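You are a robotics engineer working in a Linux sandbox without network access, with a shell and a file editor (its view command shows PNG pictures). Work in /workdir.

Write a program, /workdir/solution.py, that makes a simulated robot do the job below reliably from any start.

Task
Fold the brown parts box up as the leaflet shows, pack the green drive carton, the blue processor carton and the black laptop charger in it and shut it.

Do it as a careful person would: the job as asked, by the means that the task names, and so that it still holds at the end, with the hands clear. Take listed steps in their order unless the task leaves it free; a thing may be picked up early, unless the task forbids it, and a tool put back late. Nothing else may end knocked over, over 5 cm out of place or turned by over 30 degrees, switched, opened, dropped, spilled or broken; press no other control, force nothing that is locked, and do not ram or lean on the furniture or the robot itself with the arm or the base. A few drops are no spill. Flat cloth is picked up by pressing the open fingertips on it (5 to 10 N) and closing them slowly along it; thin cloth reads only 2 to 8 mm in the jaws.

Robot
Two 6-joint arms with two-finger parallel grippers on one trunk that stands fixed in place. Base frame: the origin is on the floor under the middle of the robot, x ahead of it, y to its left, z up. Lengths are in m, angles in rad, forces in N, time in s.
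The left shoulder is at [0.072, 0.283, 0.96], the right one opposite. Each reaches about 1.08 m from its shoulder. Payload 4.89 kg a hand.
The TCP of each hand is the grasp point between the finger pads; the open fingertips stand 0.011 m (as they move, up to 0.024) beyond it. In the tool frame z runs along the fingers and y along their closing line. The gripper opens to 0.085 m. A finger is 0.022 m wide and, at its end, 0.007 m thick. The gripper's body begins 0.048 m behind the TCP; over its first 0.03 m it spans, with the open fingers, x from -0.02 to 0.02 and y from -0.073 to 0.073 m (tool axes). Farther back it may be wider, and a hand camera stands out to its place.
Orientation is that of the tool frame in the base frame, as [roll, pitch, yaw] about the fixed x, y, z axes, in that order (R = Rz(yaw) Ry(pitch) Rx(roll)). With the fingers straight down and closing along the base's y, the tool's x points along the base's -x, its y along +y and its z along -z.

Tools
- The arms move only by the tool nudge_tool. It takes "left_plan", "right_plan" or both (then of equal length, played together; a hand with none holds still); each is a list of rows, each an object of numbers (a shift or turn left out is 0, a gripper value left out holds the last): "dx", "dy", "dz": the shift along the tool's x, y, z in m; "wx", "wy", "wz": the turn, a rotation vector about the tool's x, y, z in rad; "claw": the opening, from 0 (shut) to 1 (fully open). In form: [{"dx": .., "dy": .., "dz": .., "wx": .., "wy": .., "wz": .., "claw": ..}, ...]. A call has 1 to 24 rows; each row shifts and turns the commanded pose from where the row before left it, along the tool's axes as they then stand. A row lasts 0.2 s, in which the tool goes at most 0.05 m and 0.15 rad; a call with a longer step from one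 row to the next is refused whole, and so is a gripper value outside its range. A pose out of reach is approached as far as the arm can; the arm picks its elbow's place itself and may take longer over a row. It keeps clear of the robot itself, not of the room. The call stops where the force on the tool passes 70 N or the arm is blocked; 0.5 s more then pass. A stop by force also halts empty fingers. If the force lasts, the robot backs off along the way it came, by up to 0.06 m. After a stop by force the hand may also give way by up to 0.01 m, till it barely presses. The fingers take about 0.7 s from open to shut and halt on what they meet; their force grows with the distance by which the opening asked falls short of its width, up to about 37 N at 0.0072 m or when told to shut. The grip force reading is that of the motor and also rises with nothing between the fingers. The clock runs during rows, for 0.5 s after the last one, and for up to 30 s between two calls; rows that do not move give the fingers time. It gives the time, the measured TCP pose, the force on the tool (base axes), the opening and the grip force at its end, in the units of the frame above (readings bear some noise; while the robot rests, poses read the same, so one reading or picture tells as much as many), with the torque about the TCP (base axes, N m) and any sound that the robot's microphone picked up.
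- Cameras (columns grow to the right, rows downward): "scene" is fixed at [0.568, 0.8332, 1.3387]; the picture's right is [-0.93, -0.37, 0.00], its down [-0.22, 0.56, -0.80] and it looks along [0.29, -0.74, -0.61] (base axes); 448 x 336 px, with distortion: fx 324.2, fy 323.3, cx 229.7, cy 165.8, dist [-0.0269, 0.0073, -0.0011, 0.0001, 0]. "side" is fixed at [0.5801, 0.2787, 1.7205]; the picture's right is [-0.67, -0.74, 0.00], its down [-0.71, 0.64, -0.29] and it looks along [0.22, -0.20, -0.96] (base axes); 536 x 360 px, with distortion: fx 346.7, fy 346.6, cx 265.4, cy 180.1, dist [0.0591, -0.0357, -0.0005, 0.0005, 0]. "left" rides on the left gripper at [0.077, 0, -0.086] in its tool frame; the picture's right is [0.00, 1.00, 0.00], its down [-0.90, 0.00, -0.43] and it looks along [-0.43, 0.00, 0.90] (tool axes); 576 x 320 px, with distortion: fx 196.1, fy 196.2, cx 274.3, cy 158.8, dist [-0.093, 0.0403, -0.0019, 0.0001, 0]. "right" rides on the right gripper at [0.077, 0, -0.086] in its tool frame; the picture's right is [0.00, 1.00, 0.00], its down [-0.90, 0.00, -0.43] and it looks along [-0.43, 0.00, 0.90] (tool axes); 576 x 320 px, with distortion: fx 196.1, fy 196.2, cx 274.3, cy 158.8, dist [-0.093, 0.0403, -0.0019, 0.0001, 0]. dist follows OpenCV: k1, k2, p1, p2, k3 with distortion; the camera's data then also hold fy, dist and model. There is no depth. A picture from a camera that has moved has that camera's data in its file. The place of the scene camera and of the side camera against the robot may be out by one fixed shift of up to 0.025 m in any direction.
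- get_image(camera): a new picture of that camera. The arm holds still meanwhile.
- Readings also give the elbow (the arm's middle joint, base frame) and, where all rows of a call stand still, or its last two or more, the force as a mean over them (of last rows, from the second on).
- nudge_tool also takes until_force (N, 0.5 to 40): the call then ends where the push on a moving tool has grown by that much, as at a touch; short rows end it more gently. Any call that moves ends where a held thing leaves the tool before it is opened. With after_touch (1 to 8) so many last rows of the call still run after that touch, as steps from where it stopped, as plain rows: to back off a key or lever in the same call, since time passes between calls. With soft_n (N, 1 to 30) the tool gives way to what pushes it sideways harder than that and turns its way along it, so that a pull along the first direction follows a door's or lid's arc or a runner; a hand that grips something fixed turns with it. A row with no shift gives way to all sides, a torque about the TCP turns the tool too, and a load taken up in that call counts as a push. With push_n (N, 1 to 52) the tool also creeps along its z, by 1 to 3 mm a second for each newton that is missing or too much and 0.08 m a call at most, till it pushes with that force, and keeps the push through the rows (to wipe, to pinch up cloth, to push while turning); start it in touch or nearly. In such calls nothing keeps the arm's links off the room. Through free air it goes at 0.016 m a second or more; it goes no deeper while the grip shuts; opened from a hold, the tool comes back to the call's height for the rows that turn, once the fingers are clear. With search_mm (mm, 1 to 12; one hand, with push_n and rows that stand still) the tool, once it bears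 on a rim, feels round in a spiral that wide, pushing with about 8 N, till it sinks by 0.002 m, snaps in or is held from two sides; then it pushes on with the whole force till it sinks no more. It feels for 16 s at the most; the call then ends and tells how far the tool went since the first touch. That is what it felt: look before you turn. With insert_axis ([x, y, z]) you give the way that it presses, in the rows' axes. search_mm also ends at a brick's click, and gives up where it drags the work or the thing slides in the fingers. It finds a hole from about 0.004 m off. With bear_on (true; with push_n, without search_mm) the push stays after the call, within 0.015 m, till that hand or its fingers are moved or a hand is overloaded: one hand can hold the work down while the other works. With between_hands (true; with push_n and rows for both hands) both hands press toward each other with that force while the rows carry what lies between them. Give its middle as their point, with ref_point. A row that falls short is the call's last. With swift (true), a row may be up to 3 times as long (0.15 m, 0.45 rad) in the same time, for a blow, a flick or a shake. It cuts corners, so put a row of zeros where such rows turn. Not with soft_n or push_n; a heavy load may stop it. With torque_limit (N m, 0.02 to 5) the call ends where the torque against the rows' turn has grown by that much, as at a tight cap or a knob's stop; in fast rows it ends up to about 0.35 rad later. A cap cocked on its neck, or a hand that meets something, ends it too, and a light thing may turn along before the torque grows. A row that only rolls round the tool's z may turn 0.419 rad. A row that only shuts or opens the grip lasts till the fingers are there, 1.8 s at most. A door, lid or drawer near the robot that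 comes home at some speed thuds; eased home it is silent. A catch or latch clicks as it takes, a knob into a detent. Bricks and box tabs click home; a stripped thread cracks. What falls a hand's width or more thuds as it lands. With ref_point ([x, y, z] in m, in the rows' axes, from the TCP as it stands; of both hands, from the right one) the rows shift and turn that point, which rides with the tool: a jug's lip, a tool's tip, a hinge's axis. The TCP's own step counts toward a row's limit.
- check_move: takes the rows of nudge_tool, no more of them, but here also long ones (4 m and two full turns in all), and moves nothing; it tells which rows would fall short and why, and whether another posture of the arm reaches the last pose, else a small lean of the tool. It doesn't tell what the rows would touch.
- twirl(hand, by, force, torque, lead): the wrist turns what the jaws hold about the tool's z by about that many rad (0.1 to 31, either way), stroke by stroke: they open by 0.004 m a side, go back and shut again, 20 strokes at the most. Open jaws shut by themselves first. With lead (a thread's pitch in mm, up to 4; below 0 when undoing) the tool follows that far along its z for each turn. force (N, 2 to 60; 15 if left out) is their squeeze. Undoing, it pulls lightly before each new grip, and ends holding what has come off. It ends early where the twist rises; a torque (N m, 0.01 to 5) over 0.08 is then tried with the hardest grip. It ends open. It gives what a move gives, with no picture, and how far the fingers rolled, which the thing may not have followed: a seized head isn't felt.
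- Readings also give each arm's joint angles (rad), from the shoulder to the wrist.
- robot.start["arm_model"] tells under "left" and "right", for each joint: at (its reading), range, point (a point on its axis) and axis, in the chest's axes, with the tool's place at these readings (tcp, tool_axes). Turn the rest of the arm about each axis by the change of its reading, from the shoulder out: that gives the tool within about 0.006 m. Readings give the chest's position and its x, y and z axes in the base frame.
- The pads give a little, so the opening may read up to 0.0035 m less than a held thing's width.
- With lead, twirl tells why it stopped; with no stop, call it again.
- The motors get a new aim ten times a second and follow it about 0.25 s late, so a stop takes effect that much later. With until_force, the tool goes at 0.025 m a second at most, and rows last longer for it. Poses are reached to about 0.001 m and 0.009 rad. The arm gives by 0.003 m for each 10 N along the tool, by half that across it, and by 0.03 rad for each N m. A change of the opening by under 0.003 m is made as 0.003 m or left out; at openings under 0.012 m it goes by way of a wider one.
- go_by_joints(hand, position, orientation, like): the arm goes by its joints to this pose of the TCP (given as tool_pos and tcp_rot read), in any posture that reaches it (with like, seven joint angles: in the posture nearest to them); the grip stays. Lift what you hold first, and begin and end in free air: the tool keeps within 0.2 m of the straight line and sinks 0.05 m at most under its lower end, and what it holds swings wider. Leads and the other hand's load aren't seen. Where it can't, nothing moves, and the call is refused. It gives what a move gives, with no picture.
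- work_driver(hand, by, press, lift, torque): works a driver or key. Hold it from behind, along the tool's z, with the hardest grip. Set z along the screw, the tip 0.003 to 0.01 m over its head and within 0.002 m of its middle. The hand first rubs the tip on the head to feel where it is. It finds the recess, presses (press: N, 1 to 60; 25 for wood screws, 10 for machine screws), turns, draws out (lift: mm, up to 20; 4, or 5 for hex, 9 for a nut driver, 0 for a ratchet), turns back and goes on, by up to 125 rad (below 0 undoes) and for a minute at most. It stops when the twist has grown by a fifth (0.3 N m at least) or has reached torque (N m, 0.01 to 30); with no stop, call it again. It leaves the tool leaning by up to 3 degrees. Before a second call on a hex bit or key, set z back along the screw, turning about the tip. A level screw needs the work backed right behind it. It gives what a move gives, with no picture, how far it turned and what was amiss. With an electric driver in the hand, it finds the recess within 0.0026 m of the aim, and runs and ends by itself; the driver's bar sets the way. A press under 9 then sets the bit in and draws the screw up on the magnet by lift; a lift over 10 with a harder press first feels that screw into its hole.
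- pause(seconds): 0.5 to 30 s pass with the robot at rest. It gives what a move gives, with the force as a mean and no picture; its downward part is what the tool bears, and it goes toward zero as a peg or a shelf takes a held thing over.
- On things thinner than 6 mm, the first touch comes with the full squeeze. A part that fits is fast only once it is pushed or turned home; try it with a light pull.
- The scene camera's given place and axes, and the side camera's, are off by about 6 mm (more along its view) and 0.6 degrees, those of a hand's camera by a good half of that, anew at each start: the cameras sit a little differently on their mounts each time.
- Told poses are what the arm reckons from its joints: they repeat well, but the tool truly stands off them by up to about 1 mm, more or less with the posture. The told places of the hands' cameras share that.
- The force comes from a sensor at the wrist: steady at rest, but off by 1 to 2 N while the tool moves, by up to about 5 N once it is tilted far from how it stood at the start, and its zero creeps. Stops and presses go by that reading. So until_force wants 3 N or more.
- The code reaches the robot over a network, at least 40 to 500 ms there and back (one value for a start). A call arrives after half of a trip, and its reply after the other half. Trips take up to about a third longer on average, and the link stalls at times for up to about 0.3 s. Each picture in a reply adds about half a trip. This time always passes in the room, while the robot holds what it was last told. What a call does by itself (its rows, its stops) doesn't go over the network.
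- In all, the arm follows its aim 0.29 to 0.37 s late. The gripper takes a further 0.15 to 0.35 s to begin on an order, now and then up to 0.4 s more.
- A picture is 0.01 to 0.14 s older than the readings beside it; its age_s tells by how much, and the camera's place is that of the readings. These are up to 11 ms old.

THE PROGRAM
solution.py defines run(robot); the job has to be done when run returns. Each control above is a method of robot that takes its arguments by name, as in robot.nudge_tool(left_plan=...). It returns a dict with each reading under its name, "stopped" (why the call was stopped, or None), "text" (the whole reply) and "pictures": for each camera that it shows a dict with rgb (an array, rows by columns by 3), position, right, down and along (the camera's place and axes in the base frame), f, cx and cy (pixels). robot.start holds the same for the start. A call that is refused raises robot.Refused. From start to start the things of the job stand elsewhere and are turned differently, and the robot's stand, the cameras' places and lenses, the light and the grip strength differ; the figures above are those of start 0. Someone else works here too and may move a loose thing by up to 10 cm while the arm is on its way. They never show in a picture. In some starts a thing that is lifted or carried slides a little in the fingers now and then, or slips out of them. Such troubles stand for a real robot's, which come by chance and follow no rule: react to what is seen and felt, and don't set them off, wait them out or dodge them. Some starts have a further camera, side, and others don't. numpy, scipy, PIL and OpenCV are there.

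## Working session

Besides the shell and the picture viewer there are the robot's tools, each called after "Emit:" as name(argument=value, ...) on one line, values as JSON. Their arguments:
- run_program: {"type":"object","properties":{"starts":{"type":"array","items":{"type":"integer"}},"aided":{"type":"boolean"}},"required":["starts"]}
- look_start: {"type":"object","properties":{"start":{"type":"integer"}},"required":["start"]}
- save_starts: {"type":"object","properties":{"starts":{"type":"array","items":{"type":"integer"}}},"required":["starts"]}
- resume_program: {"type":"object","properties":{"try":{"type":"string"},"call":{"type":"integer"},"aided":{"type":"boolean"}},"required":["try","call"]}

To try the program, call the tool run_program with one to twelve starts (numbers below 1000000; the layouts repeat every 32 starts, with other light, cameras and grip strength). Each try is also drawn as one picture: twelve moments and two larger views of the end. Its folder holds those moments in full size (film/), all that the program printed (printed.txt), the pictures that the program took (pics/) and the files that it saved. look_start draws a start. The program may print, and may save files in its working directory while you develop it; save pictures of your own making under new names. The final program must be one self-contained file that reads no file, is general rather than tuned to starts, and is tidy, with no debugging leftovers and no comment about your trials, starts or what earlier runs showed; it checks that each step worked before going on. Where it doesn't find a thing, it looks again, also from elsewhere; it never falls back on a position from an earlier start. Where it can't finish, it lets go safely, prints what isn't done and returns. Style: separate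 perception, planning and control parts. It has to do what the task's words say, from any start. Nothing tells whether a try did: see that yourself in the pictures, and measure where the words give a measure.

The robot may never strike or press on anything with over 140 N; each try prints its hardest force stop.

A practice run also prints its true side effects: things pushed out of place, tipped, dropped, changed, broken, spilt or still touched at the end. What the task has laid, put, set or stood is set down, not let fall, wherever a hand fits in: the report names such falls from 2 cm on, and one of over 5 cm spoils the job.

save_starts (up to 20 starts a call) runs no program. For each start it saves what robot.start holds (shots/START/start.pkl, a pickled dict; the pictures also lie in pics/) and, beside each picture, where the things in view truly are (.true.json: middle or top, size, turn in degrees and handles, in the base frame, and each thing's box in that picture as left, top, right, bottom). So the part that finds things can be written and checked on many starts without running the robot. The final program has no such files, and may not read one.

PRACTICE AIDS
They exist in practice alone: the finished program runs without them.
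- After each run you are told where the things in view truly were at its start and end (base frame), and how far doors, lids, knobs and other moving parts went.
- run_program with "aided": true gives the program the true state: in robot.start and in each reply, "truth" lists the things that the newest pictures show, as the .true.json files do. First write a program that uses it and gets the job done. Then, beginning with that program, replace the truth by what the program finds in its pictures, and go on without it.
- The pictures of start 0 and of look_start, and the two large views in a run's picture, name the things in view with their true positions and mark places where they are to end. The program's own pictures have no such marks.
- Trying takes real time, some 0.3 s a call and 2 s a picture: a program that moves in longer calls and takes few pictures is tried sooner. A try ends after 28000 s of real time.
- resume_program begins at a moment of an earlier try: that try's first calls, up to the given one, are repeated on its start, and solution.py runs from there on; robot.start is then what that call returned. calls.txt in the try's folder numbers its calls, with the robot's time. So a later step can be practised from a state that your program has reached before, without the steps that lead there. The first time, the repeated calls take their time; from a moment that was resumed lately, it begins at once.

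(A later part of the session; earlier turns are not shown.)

```bash
cd /workdir && cat dev/src/2_*.py
```

```text
# ======================================================================================
# Perception
# ======================================================================================

BENCH_HEIGHT = 740.0        # first guess; the height is then felt with the fingertips
CELL = 4.0                  # of the plan view
CARD_BLUE_TO_RED = 0.66     # of card, against the bench's white
MOUNT_SPREAD = np.array([3.0] * 3 + [np.radians(0.4)] * 3)
SPRINGY = ('floor', 'near side', 'far side', 'front', 'back', 'lid', 'near wing', 'far wing')

# Edge points of the box that were found in a view: the panel and flat place of each,
# where it was seen, the edge's normal in the picture and how much it counts.
Marks = namedtuple('Marks', 'view panel flat seen normal weight')
BoxFit = namedtuple('BoxFit', 'frame bends marks')


def sample(image, pixels):
    pixels = np.asarray(pixels, np.float32)
    flat = pixels.reshape(-1, pixels.shape[-2], 2)
    values = cv2.remap(image, flat, None, cv2.INTER_LINEAR, borderMode=cv2.BORDER_CONSTANT)
    return values.reshape(pixels.shape[:-1] + image.shape[2:])


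def draw_hulls(shape, point_sets, scale=1.0):
    """A mask of the convex hulls of sets of pixels."""
    mask = np.zeros((int(shape[0] * scale), int(shape[1] * scale)), np.uint8)
    for pixels in point_sets:
        pixels = np.clip((pixels + 0.5) * scale - 0.5, -8000, 8000)
        cv2.fillConvexPoly(mask, cv2.convexHull(np.int32(np.round(pixels * 16))), 1, shift=4)
    return mask


def disc(radius):
    return cv2.getStructuringElement(cv2.MORPH_ELLIPSE, (2 * radius + 1, 2 * radius + 1))


class View:
    """A hand camera's picture. `mount` is how far that camera sits off its told place."""

    def __init__(self, picture, mount, tcp, turn, gap):
        self.picture, self.mount = picture, mount
        self.place = 1000 * np.array(picture['position'])
        self.axes = np.array([picture['right'], picture['down'], picture['along']], float)
        rgb = np.asarray(picture['rgb'], np.float32) + 4
        self.shape = rgb.shape[:2]
        self.free = 1 - np.float32(cv2.dilate(self.hand_mask(tcp, turn, gap), disc(4)))
        self.free[:2] = self.free[-2:] = self.free[:, :2] = self.free[:, -2:] = 0
        self.rgb = rgb / self.bench_white(rgb)
        self.uncard = self.rgb[..., 2] - CARD_BLUE_TO_RED * self.rgb[..., 0]
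        red, green, blue = np.moveaxis(np.log(cv2.GaussianBlur(self.rgb, (0, 0), 0.7)), -1, 0)
        bright, warm, leafy = (red + green + blue) / 3, red - blue, green - (red + blue) / 2
        self.colours = {
            'bench': (bright > -0.36) & (warm > -0.13) & (warm < 0.2) & (abs(leafy) < 0.07),
            'card': (warm > 0.27) & (bright > -1.3) & (leafy < 0.16),
            'green': (green - red > 0.17) & (green - blue > 0.07) & (bright > -2.4),
            'blue': (warm < -0.22) & (blue - green > 0.03) & (bright > -2.4),
            'glare': ((warm < -0.08) | ((leafy > 0.07) & (warm < 0.25))) & (bright > -1.2),
        }
        self.bright = bright
        self.card_signs = np.where(self.colours['card'], 1, np.float32(bright < -1.05) - 1) * self.free

    def hand_mask(self, tcp, turn, gap):
        parts = [np.array(list(itertools.product((-38, 38), (-26, 26), (-90, -58))))]
        for sections in (finger_sections(gap, -1), finger_sections(gap, 1)):
            parts += [np.vstack(sections[:2]), np.vstack(sections[1:])]
        return draw_hulls(self.shape, [self.project(tcp + part @ turn.T) for part in parts])

    def bench_white(self, rgb):
        """The colour of the bench top: that of the brightest wide patch at the bench's height."""
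        x, y = np.meshgrid(np.arange(540.0, 980.0, 6), np.arange(-360.0, 700.0, 6))
        pixels = self.project(np.dstack([x, y, np.full_like(x, BENCH_HEIGHT)]))
        colours = sample(cv2.blur(rgb, (5, 5)), pixels)[sample(self.free, pixels) > 0.99]
        if len(colours) < 100:
            colours = rgb.reshape(-1, 3)
        return np.median(colours[colours[:, 2] >= np.percentile(colours[:, 2], 88)], axis=0)

    def project(self, points, mount=None):
        mount = self.mount if mount is None else mount
        local = (points - self.place) @ self.axes.T - mount[:3]
        local = local @ Rotation.from_rotvec(mount[3:]).as_matrix()
        depth = np.maximum(local[..., 2], 1.0)
        x, y = np.clip(local[..., 0] / depth, -3, 3), np.clip(local[..., 1] / depth, -3, 3)
        lens = self.picture
        k1, k2, p1, p2, k3 = lens.get('dist', (0.0,) * 5)
        r2 = x * x + y * y
        radial = 1 + r2 * (k1 + r2 * (k2 + r2 * k3))
        u = x * radial + 2 * p1 * x * y + p2 * (r2 + 2 * x * x)
        v = y * radial + 2 * p2 * x * y + p1 * (r2 + 2 * y * y)
        return np.stack([lens['f'] * u + lens['cx'], lens.get('fy', lens['f']) * v + lens['cy']], -1)

    def shows(self, colour, points):
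        """For each point: 1 where it has this colour, -1 where it has not, 0 where it isn't in view."""
        pixels = self.project(points)
        return (2 * sample(np.float32(self.colours[colour]), pixels) - 1) * (sample(self.free, pixels) > 0.99)

    def normals(self, points, directions):
        """The pixels of points on edges, and the edges' normals in the picture."""
        pixels = self.project(points)
        along = self.project(points + directions) - pixels
        along /= np.maximum(np.linalg.norm(along, axis=1, keepdims=True), 1e-9)
        return pixels, along[:, ::-1] * [1, -1]

    def find_steps(self, signal, pixels, normals, reach):
        """Searches along each normal for where `signal` steps up.

        Gives the pixel, the step's height (0 where there is none) and the level below it.
        """
        spans = np.arange(-reach - 3, reach + 3.1, 0.5)
        lines = pixels[:, None] + spans[:, None] * normals[:, None]
        aside = normals[:, None, ::-1] * [1, -1]
        profile = np.mean([sample(signal, lines + k * aside) for k in (-1.5, 0, 1.5)], axis=0)
        windows = np.lib.stride_tricks.sliding_window_view(profile, 13, axis=1)
        free = np.lib.stride_tricks.sliding_window_view(sample(self.free, lines), 13, axis=1).min(2) > 0.99
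        slope = (windows[..., 7:10].mean(2) - windows[..., 3:6].mean(2)) * free
        rows, best = np.arange(len(pixels)), np.argmax(slope * (1 - 0.4 * abs(spans[6:-6]) / reach), axis=1)
        window = windows[rows, best]
        low, high = window[:, :3].mean(1), window[:, -3:].mean(1)
        height = np.where(free[rows, best], np.maximum(high - low, 0), 0)
        share = np.clip((window[:, 2:-2] - low[:, None]) / np.maximum(height, 1e-3)[:, None], 0, 1)
        offset = spans[6:-6][best] + 0.5 * (4.5 - share.sum(1))
        return pixels + offset[:, None] * normals, height, low


def plan_grid(frame, x_span, y_span, z=0.0):
    x, y = np.meshgrid(np.arange(*x_span, CELL), np.arange(*y_span, CELL), indexing='ij')
    return frame.world(np.dstack([x, y, np.full_like(x, z)]))


def match_shape(evidence, polygons, yaws):
    """The best match of a flat shape in a plan view: share of the full score, row, column, yaw."""
    half = int(max(np.linalg.norm(corners, axis=1).max() for corners in polygons) / CELL) + 5
    padded = np.pad(np.float32(evidence), half)
    best = (-np.inf, 0, 0, 0.0)
    for yaw in yaws:
        turned = [(np.array(corners) @ about(UP, yaw)[:2, :2].T)[:, ::-1] / CELL + half for corners in polygons]
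        shape = draw_hulls((2 * half + 1,) * 2, turned)
        kernel = 2 * np.float32(shape) - cv2.dilate(shape, disc(3))
        score = cv2.matchTemplate(padded, kernel, cv2.TM_CCORR) / abs(kernel).sum()
        row, column = np.unravel_index(np.argmax(score), score.shape)
        best = max(best, (score[row, column], row, column, yaw))
    return best


def find_bench(views, height):
    """The frame of the bench's near right corner."""
    def first_rise(grid, axis):
        blue = np.concatenate([np.where(view.shows('card', grid) < -0.9, sample(view.rgb[..., 2], view.project(grid)), 0)
                               for view in views], axis=1 - axis)
        lines = [line[line > 0] for line in np.moveaxis(blue, axis, 0)]
        profile = [np.percentile(line, 70) if len(line) > 12 else np.nan for line in lines]
        windows = np.lib.stride_tricks.sliding_window_view(profile, 8)
        rise = np.nan_to_num((windows[:, 5:].mean(1) - windows[:, :3].mean(1)) * (windows[:, 5:].mean(1) > 0.7))
        if rise.max() < 0.12:
            raise Setback("the bench's edges aren't in view")
        return np.take(grid, np.argmax(rise) + 4, axis)[0, axis] - CELL / 2

    level = Frame(0.0, 0.0, height, 0.0)
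    near = first_rise(plan_grid(level, (440, 760), (-150, 600)), 0)
    right = first_rise(plan_grid(level, (near + 8, near + 160), (-480, 20)), 1)
    return fit_bench(views, Frame(near, right, height, 0.0))


def fit_bench(views, bench):
    near = np.outer(np.arange(20.0, 800.0, 8), Y)
    right = np.outer(np.arange(20.0, 320.0, 8), X)
    edge = np.vstack([near, right])
    inward = np.vstack([np.tile(X, (len(near), 1)), np.tile(Y, (len(right), 1))])
    for reach in (8, 3):
        found = []
        for view in views:
            points = bench.world(edge)
            pixels, normals = view.normals(points, np.cross(inward, UP) @ bench.turn.T)
            normals *= np.sign(np.sum((view.project(bench.world(edge + inward)) - pixels) * normals, 1))[:, None]
            seen, height, low = view.find_steps(view.rgb[..., 2], pixels, normals, reach)
            from_above = (bench.local(view.place) - edge) * inward @ np.ones(3) > 0
            keep = (height > 0.12) & (low + height > 0.65)
            found.append((view, edge[keep], seen[keep], normals[keep], np.where(from_above, 1.0, 0.3)[keep]))

        def misfit(step):
            return np.concatenate([weight * np.sum((view.project(bench.child(*step).world(points)) - seen) * normals, 1)
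                                   for view, points, seen, normals, weight in found] + [step / 100])

        bench = bench.child(*least_squares(misfit, np.zeros(3), loss='cauchy', f_scale=0.5).x)
    return bench


def find_blank(views, bench):
    """The flat blank, wherever it lies on the bench."""
    grid = plan_grid(bench, (-120, 520), (-40, 900), CARD)
    evidence = np.clip(sum(view.shows('card', grid) for view in views), -1, 1) * (bench.local(grid)[..., 0] > 0)
    polygons = [np.array(panel.corners) - [0, BLANK_MIDDLE] for panel in PANELS.values()]
    score, row, column, yaw = match_shape(evidence, polygons, np.arange(0.0, 360.0, 3))
    if score < 0.45:
        raise Setback("the flat box isn't in view")
    middle = Frame(*grid[row, column, :2], bench.z, bench.yaw + yaw)
    return fit_box(views, middle.child(0, -BLANK_MIDDLE), {})


def box_hulls(view, frame, bends, names=PANELS):
    return [view.project(frame.world(folded(name, bends, slab(PANELS[name].corners, CARD)))) for name in names]


def mark_outline(view, frame, bends, reach):
    """Finds the box's outline in a view, near where it is expected."""
    names, flats, points, directions, hulls = [], [], [], [], []
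    for name, panel in PANELS.items():
        edge, along = along_outline(panel.corners, 5.0)
        flat, along = np.vstack([edge, edge + CARD * UP]), np.vstack([along, along])
        placed = frame.world(folded(name, bends, flat))
        names += [name] * len(flat)
        flats.append(flat)
        points.append(placed)
        directions.append(frame.world(folded(name, bends, flat + along)) - placed)
        hulls.append(view.project(placed))
    hulls = [np.vstack(pair) for pair in zip(hulls, box_hulls(view, frame, bends))]
    pixels, normals = view.normals(np.vstack(points), np.vstack(directions))
    mask = np.float32(draw_hulls(view.shape, hulls, 4))

    def covered(offset):
        return sample(mask, (pixels + offset * normals + 0.5) * 4 - 0.5) > 0.5

    normals *= np.where(covered(0.5), -1, 1)[:, None]
    outer = covered(-0.5) & covered(-2.5) & ~covered(0.5) & ~covered(2) & ~covered(4)
    outer &= sample(view.free, pixels) > 0.99
    if not outer.any():
        return Marks(view, np.array([], str), np.zeros((0, 3)), np.zeros((0, 2)), np.zeros((0, 2)), np.zeros(0))
    seen, height, low = view.find_steps(view.uncard, pixels[outer], normals[outer], reach)
    weight = np.where((height > 0.06) & (low < 0.09), np.minimum(height / 0.25, 1), 0)
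    return Marks(view, np.array(names)[outer], np.vstack(flats)[outer], seen, normals[outer], weight)


def mark_errors(marks, frame, bends, mount=None):
    """By how many pixels the box, so placed and bent, misses each mark."""
    points = marks.flat.copy()
    for name in set(marks.panel):
        points[marks.panel == name] = folded(name, bends, marks.flat[marks.panel == name])
    return np.sum((marks.view.project(frame.world(points), mount) - marks.seen) * marks.normal, 1)


def fit_box(views, frame, bends, loose=()):
    """Fits the box's place, and the bends of the `loose` hinges, to its outline in the views."""
    for reach in (10, 6, 3, 2):
        marks = [mark_outline(view, frame, bends, reach) for view in views]

        def state(step):
            return frame.child(*step[:3]), {**bends, **{name: bends[name] + by for name, by in zip(loose, step[3:])}}

        def misfit(step):
            return np.concatenate([each.weight * mark_errors(each, *state(step)) for each in marks] + [step / 30])

        frame, bends = state(least_squares(misfit, np.zeros(3 + len(loose)), loss='cauchy', f_scale=reach / 4,
                                           max_nfev=15).x)
    return BoxFit(frame, bends, marks)


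def support(fit):
    """The share of the box's outline that is seen where the fit has it."""
    hits = np.concatenate([(each.weight > 0) & (abs(mark_errors(each, fit.frame, fit.bends)) < 1.3) for each in fit.marks])
    return hits.sum() / max(len(hits), 60)


def card_cover(views, frame, bends):
    """By how many pixels the box's shape covers more card than anything else."""
    return sum(np.sum(view.card_signs[draw_hulls(view.shape, box_hulls(view, frame, bends)) > 0]) for view in views)


def climb(score, frame, steps):
    """Shifts and turns a frame, in ever smaller steps, as long as that raises its score."""
    for step in steps:
        for _ in range(8):
            moves = [np.zeros(3)] + [sign * axis for axis in np.diag(step) for sign in (-1, 1)]
            best = int(np.argmax([score(frame.child(*move)) for move in moves]))
            if best == 0:
                break
            frame = frame.child(*moves[best])
    return frame


def find_box(views, frame, bends):
    """The partly folded box, at or near this frame. Once its back wall is bent, it may lie tipped onto its lid."""
    shapes = [{**bends, 'floor': tilt} for tilt in {0, bends.get('back', 0)}]

    def best_fit(start):
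        fits = [fit_box(views, start(shape), shape, [name for name in SPRINGY if shape.get(name)]) for shape in shapes]
        return max(fits, key=support)

    fit = best_fit(lambda shape: frame)
    if support(fit) < 0.6:
        steps = np.outer([30, 12, 5], [1, 1, 0.35])
        fit = max(fit, best_fit(lambda shape: climb(partial(card_cover, views, bends=shape), frame, steps)), key=support)
    if support(fit) < 0.45:
        raise Setback("the box doesn't look as it should")
    return fit


def looks_bent(views, frame, bends, name):
    """Whether no much smaller bend of this hinge explains the views better."""
    scores = [card_cover(views, frame, {**bends, name: angle}) for angle in np.arange(bends[name] + 15, -8, -15)]
    return max(scores[:3]) > max(scores) - 60


def calibrate(groups, mounts):
    """Corrects the cameras' `mounts` from groups of views, each of the flat blank at rest in one place."""
    sides = list(mounts)
    frames = [frame for frame, _ in groups]
    for reach in (6, 3, 2):
        marks = [[mark_outline(view, frame, {}, reach) for view in views] for frame, (_, views) in zip(frames, groups)]

        def state(values):
            trial = {id(mounts[side]): values[6 * i:6 * i + 6] * MOUNT_SPREAD for i, side in enumerate(sides)}
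            steps = values[6 * len(sides):].reshape(-1, 3)
            return trial, [frame.child(*step) for frame, step in zip(frames, steps)]

        def misfit(values):
            trial, placed = state(values)
            return np.concatenate([each.weight * mark_errors(each, frame, {}, trial[id(each.view.mount)])
                                   for frame, group in zip(placed, marks) for each in group]
                                  + [values[:6 * len(sides)] / 2])

        start = np.concatenate([mounts[side] / MOUNT_SPREAD for side in sides] + [np.zeros(3 * len(frames))])
        trial, frames = state(least_squares(misfit, start, loss='soft_l1', f_scale=0.4, max_nfev=25).x)
        for mount in mounts.values():
            mount[:] = trial[id(mount)]
    return frames


def colour_evidence(view, colour, lettering, gloss):
    """For each pixel, from -1 to 1, whether it shows a carton of this colour. What may be glare counts by `gloss`."""
    colours = view.colours
    mask = cv2.morphologyEx(np.uint8(colours[colour]), cv2.MORPH_CLOSE, disc(lettering))
    patches = cv2.findContours(mask, cv2.RETR_EXTERNAL, cv2.CHAIN_APPROX_SIMPLE)[0]
    mask = draw_hulls(view.shape, [np.float32(patch[:, 0]) for patch in patches])
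    glare = cv2.morphologyEx(np.uint8(colours['glare'] & (colour == 'green')), cv2.MORPH_CLOSE, disc(lettering))
    return np.select([mask > 0, glare > 0, colours['bench'] | colours['card']], [1, gloss, -1], -0.4)


def dark_evidence(view, lettering):
    """The same for a black thing: a broad patch that is darker and greyer than the ground round it."""
    def square(letters):
        return np.ones((letters * lettering | 1,) * 2, np.uint8)

    logs = np.log(cv2.GaussianBlur(view.rgb, (0, 0), 0.7))
    shade = (logs.max(2) + 1.8 * np.ptp(logs, axis=2)) * view.free
    shade = np.float32(cv2.medianBlur(np.uint8(80 * np.clip(shade + 3, 0, 3)), 2 * lettering + 3)) / 80 - 3
    ground = cv2.morphologyEx(shade, cv2.MORPH_CLOSE, square(9))
    patch = cv2.erode(cv2.morphologyEx(shade, cv2.MORPH_CLOSE, square(3)), square(6))
    level = np.minimum(np.minimum((2 * patch + ground) / 3, ground - 0.2), -0.45)
    return np.clip((level - shade) / 0.08, -1, 1)


def thing_evidence(view, thing, gloss=-0.05):
    lettering = int(np.clip(8 * view.picture['f'] / (view.place[2] - BENCH_HEIGHT), 4, 12))
    if thing.colour == 'black':
        return np.float32(dark_evidence(view, lettering) * view.free)
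    return np.float32(colour_evidence(view, thing.colour, lettering, gloss) * view.free)


def find_thing(views, thing, area, x_span, y_span, print_up=True):
    """The frame of a thing that lies flat in this part of `area`, or None."""
    grid = plan_grid(area, x_span, y_span, thing.height * 0.75)
    found = []
    for view, gloss in itertools.product(views, (-0.4, 0.8) if thing.colour == 'green' else (0.0,)):
        evidence = thing_evidence(view, thing, gloss)
        plan = sample(evidence, view.project(grid))
        for _ in range(3):
            score, row, column, yaw = match_shape(plan, [thing.corners], np.arange(0.0, thing.period, 10))
            if score < 0.25:
                break
            quality, frame = fit_thing(view, thing, evidence, Frame(*grid[row, column, :2], area.z, area.yaw + yaw))
            if thing.colour != 'black' or not print_up or shows_print(view, thing, frame):
                found.append((quality, frame))
            cv2.circle(plan, (int(column), int(row)), 7, -1, cv2.FILLED)
    quality, frame = max(found, default=(0.0, None))
    return frame if quality > 0.6 else None


class Cutout:
    """The evidence round a block in one view, three times as fine as the picture."""

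    def __init__(self, view, thing, evidence, room):
        self.view, self.block = view, thing.block - thing.rounding * np.sign(thing.block)
        pixels = view.project(room)
        self.corner = np.floor(pixels.min(0)) - 16
        self.shape = np.int32(np.minimum(np.ptp(pixels, axis=0), 300) + 32)[::-1]
        grid = np.dstack(np.meshgrid(*[(np.arange(3 * count) - 1) / 3 for count in self.shape[::-1]])) + self.corner
        self.evidence, self.free = sample(evidence, grid), sample(view.free, grid)

    def cover(self, middle):
        return draw_hulls(self.shape, [self.view.project(middle.world(self.block)) - self.corner], 3)

    def score(self, middle):
        """The evidence within the block's outline."""
        cover = self.cover(middle)
        return cv2.mean(self.evidence, cover)[0] * cv2.countNonZero(cover)

    def quality(self, middle):
        """1 where the evidence fills the block's outline and ends at it."""
        inside = self.cover(middle)
        rim = cv2.dilate(inside, disc(12)) - inside
        filled = self.score(middle) / max(np.sum(self.free * inside), 0.7 * inside.sum(), 1)
        return filled - np.sum(np.maximum(self.evidence, 0) * rim) / max(rim.sum(), 1)


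def fit_thing(view, thing, evidence, frame):
    """Moves a level block until its outline covers the most evidence. Gives the fit's quality and the frame."""
    middle = frame.child(0, 0, z=thing.height / 2)
    cutout = Cutout(view, thing, evidence, middle.world(thing.block))
    middle = climb(cutout.score, middle, np.outer([4, 2, 1, 0.5], [1, 1, 1]))
    return cutout.quality(middle), middle.child(0, 0, z=-thing.height / 2)


def find_fallen(views, thing, area, box):
    """The pose of the middle of a thing that may lie any way near the origin of `area`, or None.

    Of poses that look alike, the lowest is taken.
    """
    grid = np.stack([plan_grid(area, (-140, 140), (-140, 140), z) for z in (12, 26, 40, 54)], axis=2)
    evidences = [thing_evidence(view, thing) for view in views]
    votes = np.mean([sample(evidence, view.project(grid)) for view, evidence in zip(views, evidences)], axis=0)
    spot = grid[np.unravel_index(np.argmax(cv2.blur(votes, (7, 7))), votes.shape)]
    cutouts = []
    for view, evidence in zip(views, evidences):
        sides = box.local([view.place, spot])
        walls = [view.project(box.world(wall)) for wall in TRAY_WALLS for axis in [np.argmin(np.ptp(wall, axis=0))]
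                 if np.prod(sides[:, axis] - wall[:, axis].mean()) < 0]
        evidence = np.where(draw_hulls(view.shape, walls), np.maximum(evidence, 0), evidence)
        cutouts.append(Cutout(view, thing, evidence, spot + slab(rectangle(-55, 55, -55, 55), 0)))

    def pose(values):
        turn = Rotation.from_euler('xyz', values[3:], degrees=True).as_matrix()
        return Pose(np.append(spot[:2] + values[:2], area.z + values[2] + abs(turn[2]) @ thing.size / 2), turn)

    def cost(values):
        middle = pose(values)
        return ((middle.origin[2] - area.z) / 300 - 1) * sum(cutout.score(middle) for cutout in cutouts)

    bounds = [(-35, 35), (-35, 35), (0, 56), (-110, 110), (-100, 100), (-110, 110)]
    best = pose(differential_evolution(cost, bounds, popsize=12, maxiter=70, tol=0.002, seed=0, polish=False).x)
    return best if np.mean([cutout.quality(best) for cutout in cutouts]) > 0.45 else None


def shows_print(view, thing, frame):
    """Whether a light line of print runs along the top, which tells a black thing from a shadow."""
    top = sample(view.bright, view.project(plan_grid(frame, (-16, 17), (-14, 15), thing.height)))
    return np.mean(top[:, 1:-1].max(1) - np.median(top, axis=1) > 0.3) > 0.6


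class Clearance:
    """How far places on the bench are from whatever stands there, other than the blank."""

    X_SPAN, Y_SPAN = (-320, 520), (-120, 1000)

    def __init__(self, views, bench, blank, things):
        grid = plan_grid(bench, self.X_SPAN, self.Y_SPAN)
        places = bench.local(grid)
        free = np.any([view.shows('bench', grid) > 0.5 for view in views], axis=0) & (places[..., 1] > 0)
        free |= places[..., 0] < 2 * CELL
        free |= cv2.dilate(self.footprint(bench, blank, [panel.corners for panel in PANELS.values()]), disc(2)) > 0
        taken = cv2.morphologyEx(np.uint8(~free), cv2.MORPH_OPEN, disc(2))
        for thing, frame in things.items():
            taken |= self.footprint(bench, frame, [thing.corners])
        self.distance = CELL * (cv2.distanceTransform(1 - taken, cv2.DIST_L2, 5)
                                - cv2.distanceTransform(taken, cv2.DIST_L2, 5))

    def pixels(self, places):
        return (places[..., 1::-1] - [self.Y_SPAN[0], self.X_SPAN[0]]) / CELL

    def footprint(self, bench, frame, polygons):
        shape = (np.ptp(self.X_SPAN) / CELL, np.ptp(self.Y_SPAN) / CELL)
        return draw_hulls(shape, [self.pixels(bench.local(frame.world(slab(corners, 0)))) for corners in polygons])

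    def at(self, places):
        """The clearance at places in the bench's frame; below 0 inside an obstacle."""
        return sample(self.distance, self.pixels(places))
```

```bash
cd /workdir && cat dev/src/3_*.py
```

```text
# ======================================================================================
# Planning
# ======================================================================================

FULL_GAP = 85.0
FLANK = 11.0                # half a finger's width
CAMERA = np.array([77.0, 0.0, -86.0])
SHELF = (215.0, -25.0)      # the shelf fills what lies beyond this x and right of this y of the bench
OVERHANG_PLACE = 58.0       # the box's middle from the bench's edge: its near side then hangs over
DRAG_LAG = 7.0              # by how far a dragging fingertip trails its aim
CARRY_HEIGHT = 72.0         # of a carried thing's underside, which clears the walls
TIPPING_SLANT = 42.0        # a thing that stands on edge is set down so aslant that it tips onto a face
# What the fingers keep off in the box's frame: the tray, widened for their knuckles, and the open lid.
TRAY_OBSTACLES = (rectangle(-108, 108, -94, 90), rectangle(-150, 150, 50, 240))
OPEN_LID = slab(rectangle(-95, 95, 105, 240), 170)

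Grasp = namedtuple('Grasp', 'frame gap')
# The stretch that an arm has to spare, its wrist's angles, and balls (middle, radius) round its links.
Posture = namedtuple('Posture', 'spare pitch roll balls')


class Way(namedtuple('Way', 'tip turn gap asked', defaults=(0.0, None))):
    """A waypoint: the point between the fingertips' ends at the opening `gap`, and the hand's attitude.

    `asked` is the opening asked of the fingers, where that is another.
    """

    def moved(self, by):
        return self._replace(tip=np.add(self.tip, by))

    def at_height(self, z):
        return self._replace(tip=np.append(self.tip[:2], z))

    def drawn_back(self, by):
        return self.moved(-by * self.turn[:, 2])

    def asking(self, opening):
        return self._replace(asked=opening)


def attitude(yaw=0.0, lean=0.0, toward=0.0):
    """Fingers down, turned by `yaw`; the hand's back then leans toward the bearing `toward`.

    At yaw 0 the camera is on the robot's side and the fingers close along y.
    """
    return about(about(UP, toward) @ Y, lean) @ about(UP, yaw) @ np.diag([-1.0, 1.0, -1.0])


def tool_pose(frame, way):
    turn = frame.turn @ way.turn
    return frame.world(way.tip) - tip_reach(way.gap) * turn[:, 2], turn


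class Arm:
    """Where an arm's links go, and how its wrist is bent, for a pose of its tool."""

    def __init__(self, model, chest):
        points = 1000 * (np.array(model['point']) + chest)
        across, roll = np.array(model['axis'][1]), np.array(model['axis'][6])
        self.shoulder = points[0]
        self.offset = (points[5] - points[0]) @ across
        self.upper = np.linalg.norm(np.cross(points[3] - points[1], across))
        self.fore = np.linalg.norm(np.cross(points[4] - points[3], across))
        self.wrist = np.linalg.norm(np.cross(points[6] - points[5], roll))
        self.hand = abs((1000 * (np.array(model['tcp']) + chest) - points[5]) @ roll)
        self.most_pitch, self.most_roll = np.degrees([model['range'][4][1], model['range'][6][1]])

    def posture(self, tcp, turn):
        middle = tcp - self.hand * turn[:, 2]
        reach = middle - self.shoulder
        bearing = np.arctan2(reach[1], reach[0]) - np.arcsin(self.offset / np.hypot(*reach[:2]))
        ahead, across = np.array([[np.cos(bearing), np.sin(bearing), 0], [-np.sin(bearing), np.cos(bearing), 0]])
        back = np.cross(across, turn[:, 2])
        back /= np.linalg.norm(back)
        fore_end = middle + self.wrist * back - self.offset * across
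        span = fore_end - self.shoulder
        length = np.linalg.norm(span)
        slope = np.arctan2(span[2], span @ ahead) - np.arccos(
            min((self.fore ** 2 + length ** 2 - self.upper ** 2) / (2 * self.fore * length), 1))
        pitch = 90 + np.degrees(np.arctan2(-back[2], -back @ ahead) - slope)
        roll = np.degrees(np.arctan2(-back @ turn[:, 1], back @ turn[:, 0]))
        balls = [(fore_end, 72), (middle + self.wrist * back, 60), (middle, 60), (tcp + turn @ CAMERA, 32),
                 (tcp - 120 * turn[:, 2], 45)] + [(tcp + turn @ [0, side * 60, -62], 22) for side in (-1, 1)]
        balls += [(fore_end - share * span, 50) for share in (0.08, 0.16, 0.24)]
        return Posture(self.upper + self.fore - length, pitch, roll, balls)

    def leeway(self, bench, frame, ways):
        """How far the arm stays from its limits and from the shelf at the worst of these waypoints."""
        margins = []
        for way in ways:
            posture = self.posture(*tool_pose(frame, way))
            margins += [posture.spare - 3, 3 * (self.most_pitch - posture.pitch), self.most_roll - 10 - abs(posture.roll)]
            for middle, radius in posture.balls:
                x, y, _ = bench.local(middle)
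                margins.append(np.hypot(max(SHELF[0] - x, 0), max(y - SHELF[1], 0)) - radius - 10)
        return min(margins)

    def first_within_reach(self, bench, frame, attitudes, ways_at):
        """The first attitude at which the waypoints `ways_at` it are well within reach, or else the best one."""
        return max(attitudes, key=lambda turn: min(self.leeway(bench, frame, ways_at(turn)), 12))

    def halfway(self, first, last):
        """The pose between two others by which the wrist doesn't roll against its stop."""
        tcp = (first[0] + last[0]) / 2
        turn = first[1] @ Rotation.from_rotvec(Rotation.from_matrix(first[1].T @ last[1]).as_rotvec() / 2).as_matrix()
        roll = (self.posture(*first[:2]).roll + self.posture(*last[:2]).roll) / 2
        if abs(wrap(roll - self.posture(tcp, turn).roll)) > 90:
            axis = first[1][:, 2] + last[1][:, 2]
            axis /= np.linalg.norm(axis)
            turn = Rotation.align_vectors([axis], [first[1][:, 2]])[0].as_matrix() @ first[1]
            turn = turn @ about(UP, roll - self.posture(tcp, turn).roll)
        return tcp, turn, last[2]


def outline_of(polygons, spacing=14.0):
    return np.vstack([along_outline(corners, spacing)[0] for corners in polygons])[:, :2]


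def placed(points, places):
    """Flat points, moved to each of the places (x, y, yaw)."""
    places = np.asarray(places, float)
    turned = (points[:, 0] + 1j * points[:, 1]) * np.exp(1j * np.radians(places[..., 2:]))
    return np.stack([turned.real, turned.imag], -1) + places[..., None, :2]


def choose_place(clearance, bench, polygons, wanted_y):
    """A place at the bench's edge where this outline is free, near the base frame's `wanted_y`."""
    places = np.array([(OVERHANG_PLACE, y, 0.0) for y in np.arange(200.0, 600.0, 2)])
    rings = [np.mean(corners, axis=0) * (1 - share) + np.array(corners) * share
             for corners in polygons for share in (1.0, 0.7, 0.4, 0.1)]
    room = clearance.at(placed(outline_of(rings), places)).min(1)
    best = np.argmax(np.minimum(room, 22) - 0.03 * abs(places[:, 1] + bench.y - wanted_y))
    if room[best] < -8:
        raise Setback("there is no room for the box at the bench's edge")
    return places[best]


def folding_place(clearance, bench):
    """Where the flat blank is folded, with room for the fingers beside it."""
    fingers = rectangle(-180, 180, -135, 135)
    return choose_place(clearance, bench, [panel.corners for panel in PANELS.values()] + [fingers], 160.0)


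def packing_place(clearance, bench):
    """Where the tray gets its lid and is packed, with room for the fingers at both ends."""
    return choose_place(clearance, bench, [rectangle(-100, 100, -112, 340), rectangle(-165, 165, 190, 270)], 110.0)


def plan_slide(clearance, start, goal):
    """Places (x, y, yaw) by which the blank slides from start to goal past the obstacles, in short turns."""
    def shifted(places, by):
        return np.concatenate([placed(np.array([[0.0, by]]), places)[..., 0, :], places[..., 2:]], -1)

    start, goal = shifted(np.array(start), BLANK_MIDDLE), shifted(np.array(goal), BLANK_MIDDLE)
    goal[2] = start[2] + wrap(goal[2] - start[2])
    outline = outline_of([panel.corners for name, panel in PANELS.items() if name != 'floor'], 25.0) - [0, BLANK_MIDDLE]
    weights = np.array([1.0, 1.0, 2.5])

    def cost(routes):
        legs = np.diff(routes, axis=1)
        places = routes[:, :-1, None] + legs[:, :, None] * np.linspace(0.02, 0.98, 14)[:, None]
        points = placed(outline, places)
        room = clearance.at(points.reshape(-1, len(outline), 2)).min(1).reshape(places.shape[:3])
        room = np.minimum(room, places[..., 0] - 30)
        length = np.linalg.norm(legs * weights, axis=2)
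        return np.sum(length * np.mean(1 + (np.maximum(20 - room, 0) / 6) ** 3, axis=2), axis=1)

    random = np.random.default_rng(0)
    route = np.linspace(start, goal, 4)
    for spread in (70, 50, 35, 25, 15, 10):
        routes = np.tile(route, (300, 1, 1))
        routes[1:, 1:3] += random.normal(size=(299, 2, 3)) * [spread, spread, spread * (0.1 + abs(goal - start)[2] / 200)]
        route = routes[np.argmin(cost(routes))]
    if np.hypot(*(goal - start)[:2]) < 25 and abs(goal - start)[2] > 2:
        route[1:3, 0] += 25         # it turns more readily while it slides
    stops = [start]
    for corner in route[1:]:
        pieces = int(abs(corner - stops[-1])[2] // 30) + 1
        stops += list(np.linspace(stops[-1], corner, pieces + 1)[1:])
    return shifted(np.array(stops), -BLANK_MIDDLE)


def finger_spots(places, sign):
    """Points of the blank to the left (1) or right (-1) of its middle that stay on the bench at all these places.

    The farthest from the middle come first, as they turn the blank best.
    """
    yaw = np.mean([places[0][2], places[-1][2]])
    polygons = [np.float32(panel.corners) for panel in PANELS.values()]
    ring = np.array([spoke(X, angle)[[0, 2]] for angle in range(0, 360, 45)]) * 22
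    for radius, aside in itertools.product((175, 160, 140, 115, 100, 85), (0, 15, -15, 30, -30)):
        point = np.array([0, BLANK_MIDDLE]) + placed(np.array([[0, sign * radius]]), [0, 0, aside - yaw])[0]
        on_card = all(any(cv2.pointPolygonTest(corners, tuple(map(float, point + offset)), False) >= 0
                          for corners in polygons) for offset in ring)
        if on_card and placed(point[None], places)[:, 0, 0].min() > 25:
            yield point


def plan_drag(arms, bench, stops):
    """Waypoints in the bench's frame for the two fingertips that take the blank through the stops."""
    places = np.vstack([np.linspace(start, end, 5)[:-1] for start, end in zip(stops, stops[1:])] + [stops[-1]])

    def best_path(side, sign, leans):
        options = []
        for point in itertools.islice(finger_spots(places, sign), 12):
            track = placed(point[None], places)[:, 0]
            last_leg = track[-1] - track[-2]
            track = np.vstack([track, track[-1] + DRAG_LAG * last_leg / max(np.linalg.norm(last_leg), 0.5)])
            for lean in leans:
                path = [Way(np.append(spot, 0), attitude(0, *lean)) for spot in track]
                options.append((arms[side].leeway(bench, bench, path), path))
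                if options[-1][0] > 15:
                    return path
        leeway, path = max(options, key=lambda option: option[0], default=(-1, None))
        if leeway < 0:
            raise Setback(f'there is no room for the {side} hand on the blank')
        return path

    return {'left': best_path('left', 1, [(15, 90)]),
            'right': best_path('right', -1, [(15, -90), (0, 0), (15, -150), (30, -150), (40, -170)])}


def room_for(points, obstacles):
    """The least distance from the points to the obstacles, each a frame and a rectangle or a block in it."""
    gaps = [np.inf]
    for frame, corners in obstacles:
        low, high = np.min(corners, axis=0), np.max(corners, axis=0)
        local = frame.local(points)[:, :len(low)]
        beyond = np.maximum(low - local, local - high)
        gaps.append(np.min(np.linalg.norm(np.maximum(beyond, 0), axis=1) + np.minimum(beyond.max(1), 0)))
    return min(gaps)


def in_tray(box, frame):
    x, y, _ = box.local(frame.origin)
    return abs(x) < HALF_WIDTH and abs(y) < HALF_DEPTH


def berth_of(thing, box):
    """The frame of the grasp with which the thing is set into the tray."""
    return box.child(*thing.berth, 90, CARD)


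def well_packed(thing, box, frame):
    """Whether the thing lies clear of where the lid's wings and flap go, and of the berths yet to be filled."""
    outline = frame.world(along_outline(thing.corners, 3.0)[0])
    berths = [(berth_of(other, box).child(0, 0, other.grip_yaw), other.corners)
              for other in THINGS[THINGS.index(thing) + 1:]]
    x, y, _ = box.local(outline).T
    return abs(x).max() < 83 and y.min() > -60 and y.max() < 74 and room_for(outline, berths) > 3


def holding(thing):
    """The hand with the thing between its fingers, in the frame of a grasp."""
    return Way(thing.grip_height * UP, attitude(), thing.grip, thing.grip - thing.squeeze)


def plan_grasp(arm, bench, thing, frame, obstacles, margin=0.0):
    """The best upright grasp of the thing, or None."""
    options = []
    for yaw in thing.grip_yaw + np.arange(0.0, 360.0, thing.period):
        hand = frame.child(0, 0, yaw)
        for gap in np.minimum(thing.grip + np.array([20.0, 11.0]), FULL_GAP):
            ways = [Way([0, 0, z], attitude(), gap) for z in (thing.grip_height, 85)]
            fingers = np.vstack([along_outline(rectangle(-FLANK, FLANK, side * gap / 2, side * (gap / 2 + 10)), 5.0)[0]
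                                 for side in (-1, 1)])
            room = room_for(hand.world(fingers), obstacles)
            if room > 3 + margin and arm.leeway(bench, hand, ways) > margin:
                options.append((min(room, 10) + gap / 4 - abs(wrap(hand.yaw - bench.yaw - 60)) / 60, Grasp(hand, gap)))
    return max(options, default=(0, None))[1]


def plan_fetch(arm, bench, box, thing, frame, obstacles):
    """Where a fingertip can draw the thing so that it can be grasped, and the hand's attitude; or None."""
    start = bench.place_of(frame)
    outline = along_outline(thing.corners, 10.0)[0]
    least = min(room_for(frame.world(outline), obstacles) - 1.0, 6.0)
    spots = np.array(list(itertools.product(np.arange(55.0, 330.0, 15), np.arange(60.0, 480.0, 15))))
    spots = spots[np.argsort(np.linalg.norm(spots - start[:2], axis=1))]
    for margin, spot in itertools.product((18.0, 6.0), spots):
        goal = bench.child(*spot, start[2])
        if box.local(goal.origin)[1] > 0 or room_for(goal.world(outline), obstacles) < margin:
            continue
        path = [bench.child(*place, start[2]) for place in np.linspace(start[:2], spot, 12)]
        if plan_grasp(arm, bench, thing, goal, obstacles, margin) is None:
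            continue
        if room_for(np.vstack([stop.world(outline) for stop in path]), obstacles) < least:
            continue
        for lean, toward in itertools.product((15, 25, 35, 45, 52), (180, 150, 210)):
            turn = attitude(-90, lean, toward)
            ways = [Way([*place, thing.height + z], turn) for place in (start[:2], spot) for z in (0, 70)]
            if arm.leeway(bench, bench, ways) > 8:
                return goal, turn
    return None


def level_under(pose, bench):
    """The level frame on the bench under a pose."""
    return Frame(*pose.origin[:2], bench.z, np.degrees(np.arctan2(pose.turn[1, 0], pose.turn[0, 0])))


def grasp_axes(thing, middle):
    """Ways to set the fingers across a block that lies any way: the width gripped, and axes whose z is the way out."""
    for across, upward in itertools.permutations(range(3), 2):
        y, along_edge = middle.turn[:, across], middle.turn[:, upward] * np.sign(middle.turn[2, upward])
        for z, sign in itertools.product((along_edge, UP - y[2] * y), (1, -1)):
            if thing.size[across] < FULL_GAP - 10 and z[2] > 0.72 * np.linalg.norm(z):
                z = z / np.linalg.norm(z)
                yield thing.size[across], np.c_[np.cross(sign * y, z), sign * y, z]


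def finger_points(frame, way):
    """Points throughout the fingers."""
    tcp, turn = tool_pose(frame, way)
    points = []
    for sections in (finger_sections(way.gap, -1), finger_sections(way.gap, 1)):
        for lower, upper in zip(sections, sections[1:]):
            a, b, c, d = np.moveaxis(np.linspace(lower, upper, 7), 1, 0)
            points.append(np.linspace(np.linspace(a, b, 5), np.linspace(c, d, 5), 4).reshape(-1, 3))
    return tcp + np.vstack(points) @ turn.T


def plan_rescue(arm, bench, thing, middle, solids):
    """The best grasp of a thing that lies any way among these solids: the thing as gripped, and the grasp; or None."""
    options = []
    for grip, turn in grasp_axes(thing, middle):
        length, _, height = abs(turn.T @ middle.turn) @ thing.size
        on_edge = grip == thing.height
        for aside in np.array([0, -0.2, 0.2]) * length:
            hand = Pose(middle.origin + turn @ [aside, 0, -height / 2], turn)
            top = max(z for z in np.arange(height) if np.all(abs(middle.local(hand.world(z * UP))) < thing.size / 2))
            for depth, play in itertools.product((19, 13, 8), (18, 11, 7)):
                ways = [Way(z * UP, attitude(), min(grip + play, FULL_GAP)) for z in (top - depth, height + 65)]
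                room = room_for(finger_points(hand, ways[0]), solids)
                if room > 0 and arm.leeway(bench, hand, ways) > 0:
                    worth = min(room, 6, play / 2) + depth / 3 - abs(aside) / 6 + turn[2] @ [2, 0, 4] + 4 * on_edge
                    gripped = thing._replace(length=length, height=height, grip=grip, grip_height=top - depth,
                                             slant=TIPPING_SLANT * on_edge)
                    options.append((worth, gripped, Grasp(hand, ways[0].gap)))
    return max(options, key=lambda option: option[0])[1:] if options else None


def free_spot(arm, bench, box, thing, obstacles):
    """A roomy place in front of the tray, well within reach."""
    needed = along_outline(rectangle(-0.7 * thing.length, 0.7 * thing.length, -55, 45), 12.0)[0]
    ways = [Way(100 * UP, attitude()), Way(20 * UP, attitude(0, thing.slant, -90))]

    def worth(spot):
        outline = spot.world(needed)
        return min(room_for(outline, obstacles), bench.local(outline)[:, :2].min(), arm.leeway(bench, spot, ways), 25)

    spots = [bench.child(x, y) for x in np.arange(50.0, 230.0, 10) for y in np.arange(60.0, 420.0, 10)]
    return max((spot for spot in spots if box.local(spot.origin)[1] < 0), key=worth)


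class Crease(namedtuple('Crease', 'name hinge out length turn over radius rest')):
    """Waypoints for a fingertip that bends a flat panel up and over its hinge.

    Card springs back, so the panel is pressed to the angle `over`, at `radius`, to `rest` at about a right angle.
    """

    def beside(self, z):
        return Way(self.hinge + self.out * (self.length + FLANK + 6) + z * UP, self.turn)

    def at_edge(self, angle, bite, z):
        return Way(self.hinge + FLANK * self.out + (self.length - bite) * spoke(self.out, angle) + z * UP, self.turn)

    def on_face(self, angle):
        return Way(self.hinge + FLANK * self.out + self.radius * spoke(self.out, angle)
                   + CARD / 2 * (UP + spoke(self.out, angle - 90)), self.turn)

    def bend_at(self, tip):
        run, rise = (tip - self.hinge) @ self.out - FLANK, tip[2] - CARD / 2
        return np.degrees(np.arctan2(rise, run) + CARD / 2 / np.hypot(run, rise))


def side_crease(name, side):
    return Crease(name, side * HALF_WIDTH * X + 35 * Y, side * X, WALL, attitude(), 148, 40, 89)


def wing_crease(name, side):
    return Crease(name, side * LID_HALF_WIDTH * X + 230 * Y, side * X, TUCK, attitude(), 148, 33, 88)


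def flap_crease():
    return Crease('flap', FLAP_HINGE * Y, Y, TUCK, attitude(-90), 136, 33, 81)


def ear_ways(side, end, turn):
    """The open fingers sweep an ear round till they straddle it and its side wall. Gives the way in and out."""
    gap, low = 42.0, 18.0

    def way(inward, outward, z=low):
        return Way(np.array([side * (HALF_WIDTH - inward), end * (EAR_HINGE + outward), z]), turn, gap)

    def sin_cos(angle):
        return np.sin(np.radians(angle)), np.cos(np.radians(angle))

    sweep = [way(44 * sin - 1.5 * cos - 12 - gap / 2, 44 * cos + 1.5 * sin + FLANK)
             for sin, cos in map(sin_cos, (-25, 0, 15, 30, 45, 60, 75, 90))]
    for radius, (sin, cos) in zip((33, 35, 38), map(sin_cos, (105, 120, 135))):
        sweep.append(way(radius * sin + 1 - gap / 2, radius * cos + 1.5 + FLANK))
    beside = [way(-80 + gap / 2, 44, z)._replace(gap=0.0) for z in (80, low)]
    return beside + sweep[:1] * 3 + sweep + [way(2.5, -22)], sweep[:5:-1] + [way(8, 30, 80)]


LEVEL = about(Y, -83) @ attitude(-90)       # a little downward, or the wrist meets its stop


def front_grip(front, top, gap, x=-74.0):
    """The level hand, round the overhanging end of the inner wall, with the front wall and its top so bent."""
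    inner = front + top + (4 if top else 0)
    point = (-HALF_DEPTH * Y + CARD / 2 * UP + WALL * spoke(-Y, front) + WALL_TOP * spoke(-Y, front + top)
             + 32 * spoke(-Y, inner))
    return Way(point + x * X - 0.8 * spoke(-Y, inner + 90), about(X, -inner) @ LEVEL, gap)


def roll_ways():
    """A fingertip stands the front wall up and rolls its upper half inward. Gives the way in and out."""
    top = -77 * Y + 52.5 * UP
    arc = [top + 38 * spoke(-Y, angle) + 1.5 * spoke(-Y, angle - 90) for angle in np.arange(105, 186, 8)]
    ahead = [(0, -165, 110), (0, -160, 72), (0, -135, 76), (0, -115, 84), (0, -95, 89), (0, -75, 90)]
    inward = ahead + arc + [(0, -38, 44), (0, -39, 40), (0, -40, 36)]
    outward = [(0, -38, 54), (0, -50, 75), (0, -80, 95), (0, -90, 120)]
    return [[Way(np.array(point) - 8 * Y, attitude()) for point in path] for path in (inward, outward)]


def pliers_way(slope):
    """One finger outside the front wall, the other on the inner wall, which slopes down by this angle."""
    inner = -69.5 * Y + 52.5 * UP + 33 * spoke(Y, -slope) + 1.5 * spoke(Y, 90 - slope)
    lean = np.interp(slope, [-23, 0, 25, 50, 70, 90], [38, 28, 18, 9, 3, 0])
    gap = (inner[1] + 78) / np.cos(np.radians(lean))
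    return Way(inner - gap / 2 * spoke(Y, lean), attitude(0, lean, -90), gap)


def front_pinch(lean=0.0, z=20.0):
    """The fingers shut on the doubled front wall."""
    return Way(np.array([0, -72, z]), attitude(0, lean, -90), 10.0, 0.0)


def tipped(way, tilt):
    """The waypoint, carried along as the box tips over its floor's back edge."""
    return way._replace(tip=folded('floor', {'floor': tilt}, way.tip), turn=about(-X, tilt) @ way.turn)


def back_hook(angle):
    """A slanting fingertip under the overhanging end of the back wall, which is raised by `angle`.

    It slants more as it goes, to stay under the lid's wing.
    """
    slant, radius, inward = np.interp(angle, [0, 80], [50, 66]), np.interp(angle, [0, 80], [26, 40]), 12.0
    point = HALF_DEPTH * Y + CARD / 2 * (UP + spoke(Y, angle - 90)) + radius * spoke(Y, angle) - HALF_WIDTH * X
    drop = inward / np.tan(np.radians(slant)) + FLANK / np.sin(np.radians(slant))
    return Way(point + [inward, 12, -drop], attitude(10, slant, 190))


def lid_push(back, lid, radius, lean, depth=0.0):
    """A finger whose flank, `depth` above its tip, touches the lid's outside at `radius` from its hinge."""
    point = (HALF_DEPTH * Y + CARD / 2 * UP + WALL * spoke(Y, back) + radius * spoke(Y, back + lid)
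             - CARD / 2 * spoke(Y, back + lid + 90))
    return Way(point + FLANK * spoke(Y, -lean) - depth * spoke(Y, 90 - lean), attitude(-90, lean, 90))


def flap_push(lid, flap, radius):
    """A finger whose corner touches the flap's outside at `radius` from its hinge."""
    lean = 30.0
    point = folded('flap', {'back': 90, 'lid': lid, 'flap': flap}, (FLAP_HINGE + radius) * Y)
    return Way(point - FLANK * spoke(Y, lean), attitude(90, lean, -90))


def shutting_ways():
    """The left finger's way till the wings are in; both fingers' ways till the flap is in; the left one's way home."""
    swing = [lid_push(*stop) for stop in (
        (15, 0, 141, 22, 18), (28, 2, 141, 26, 18), (38, 8, 142, 30, 16), (45, 13, 142, 30, 14), (55, 20, 142, 30, 10),
        (65, 22, 130, 30), (75, 26, 105, 28), (85, 34, 90, 25), (90, 45, 90, 20), (90, 55, 100, 18), (90, 62, 106, 16))]
    lower = [lid_push(90, lid, radius, 15) for lid, radius in ((62, 106), (69, 112), (74, 117), (78, 120))]
    tuck = [flap_push(*stop) for stop in ((62, 111, 33), (69, 111, 30), (74, 108, 24), (78, 102, 17))]
    home = [lid_push(90, lid, radius, 15) for lid, radius in ((82, 122), (86, 124), (90, 125))]
    return swing, lower, tuck, home
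```

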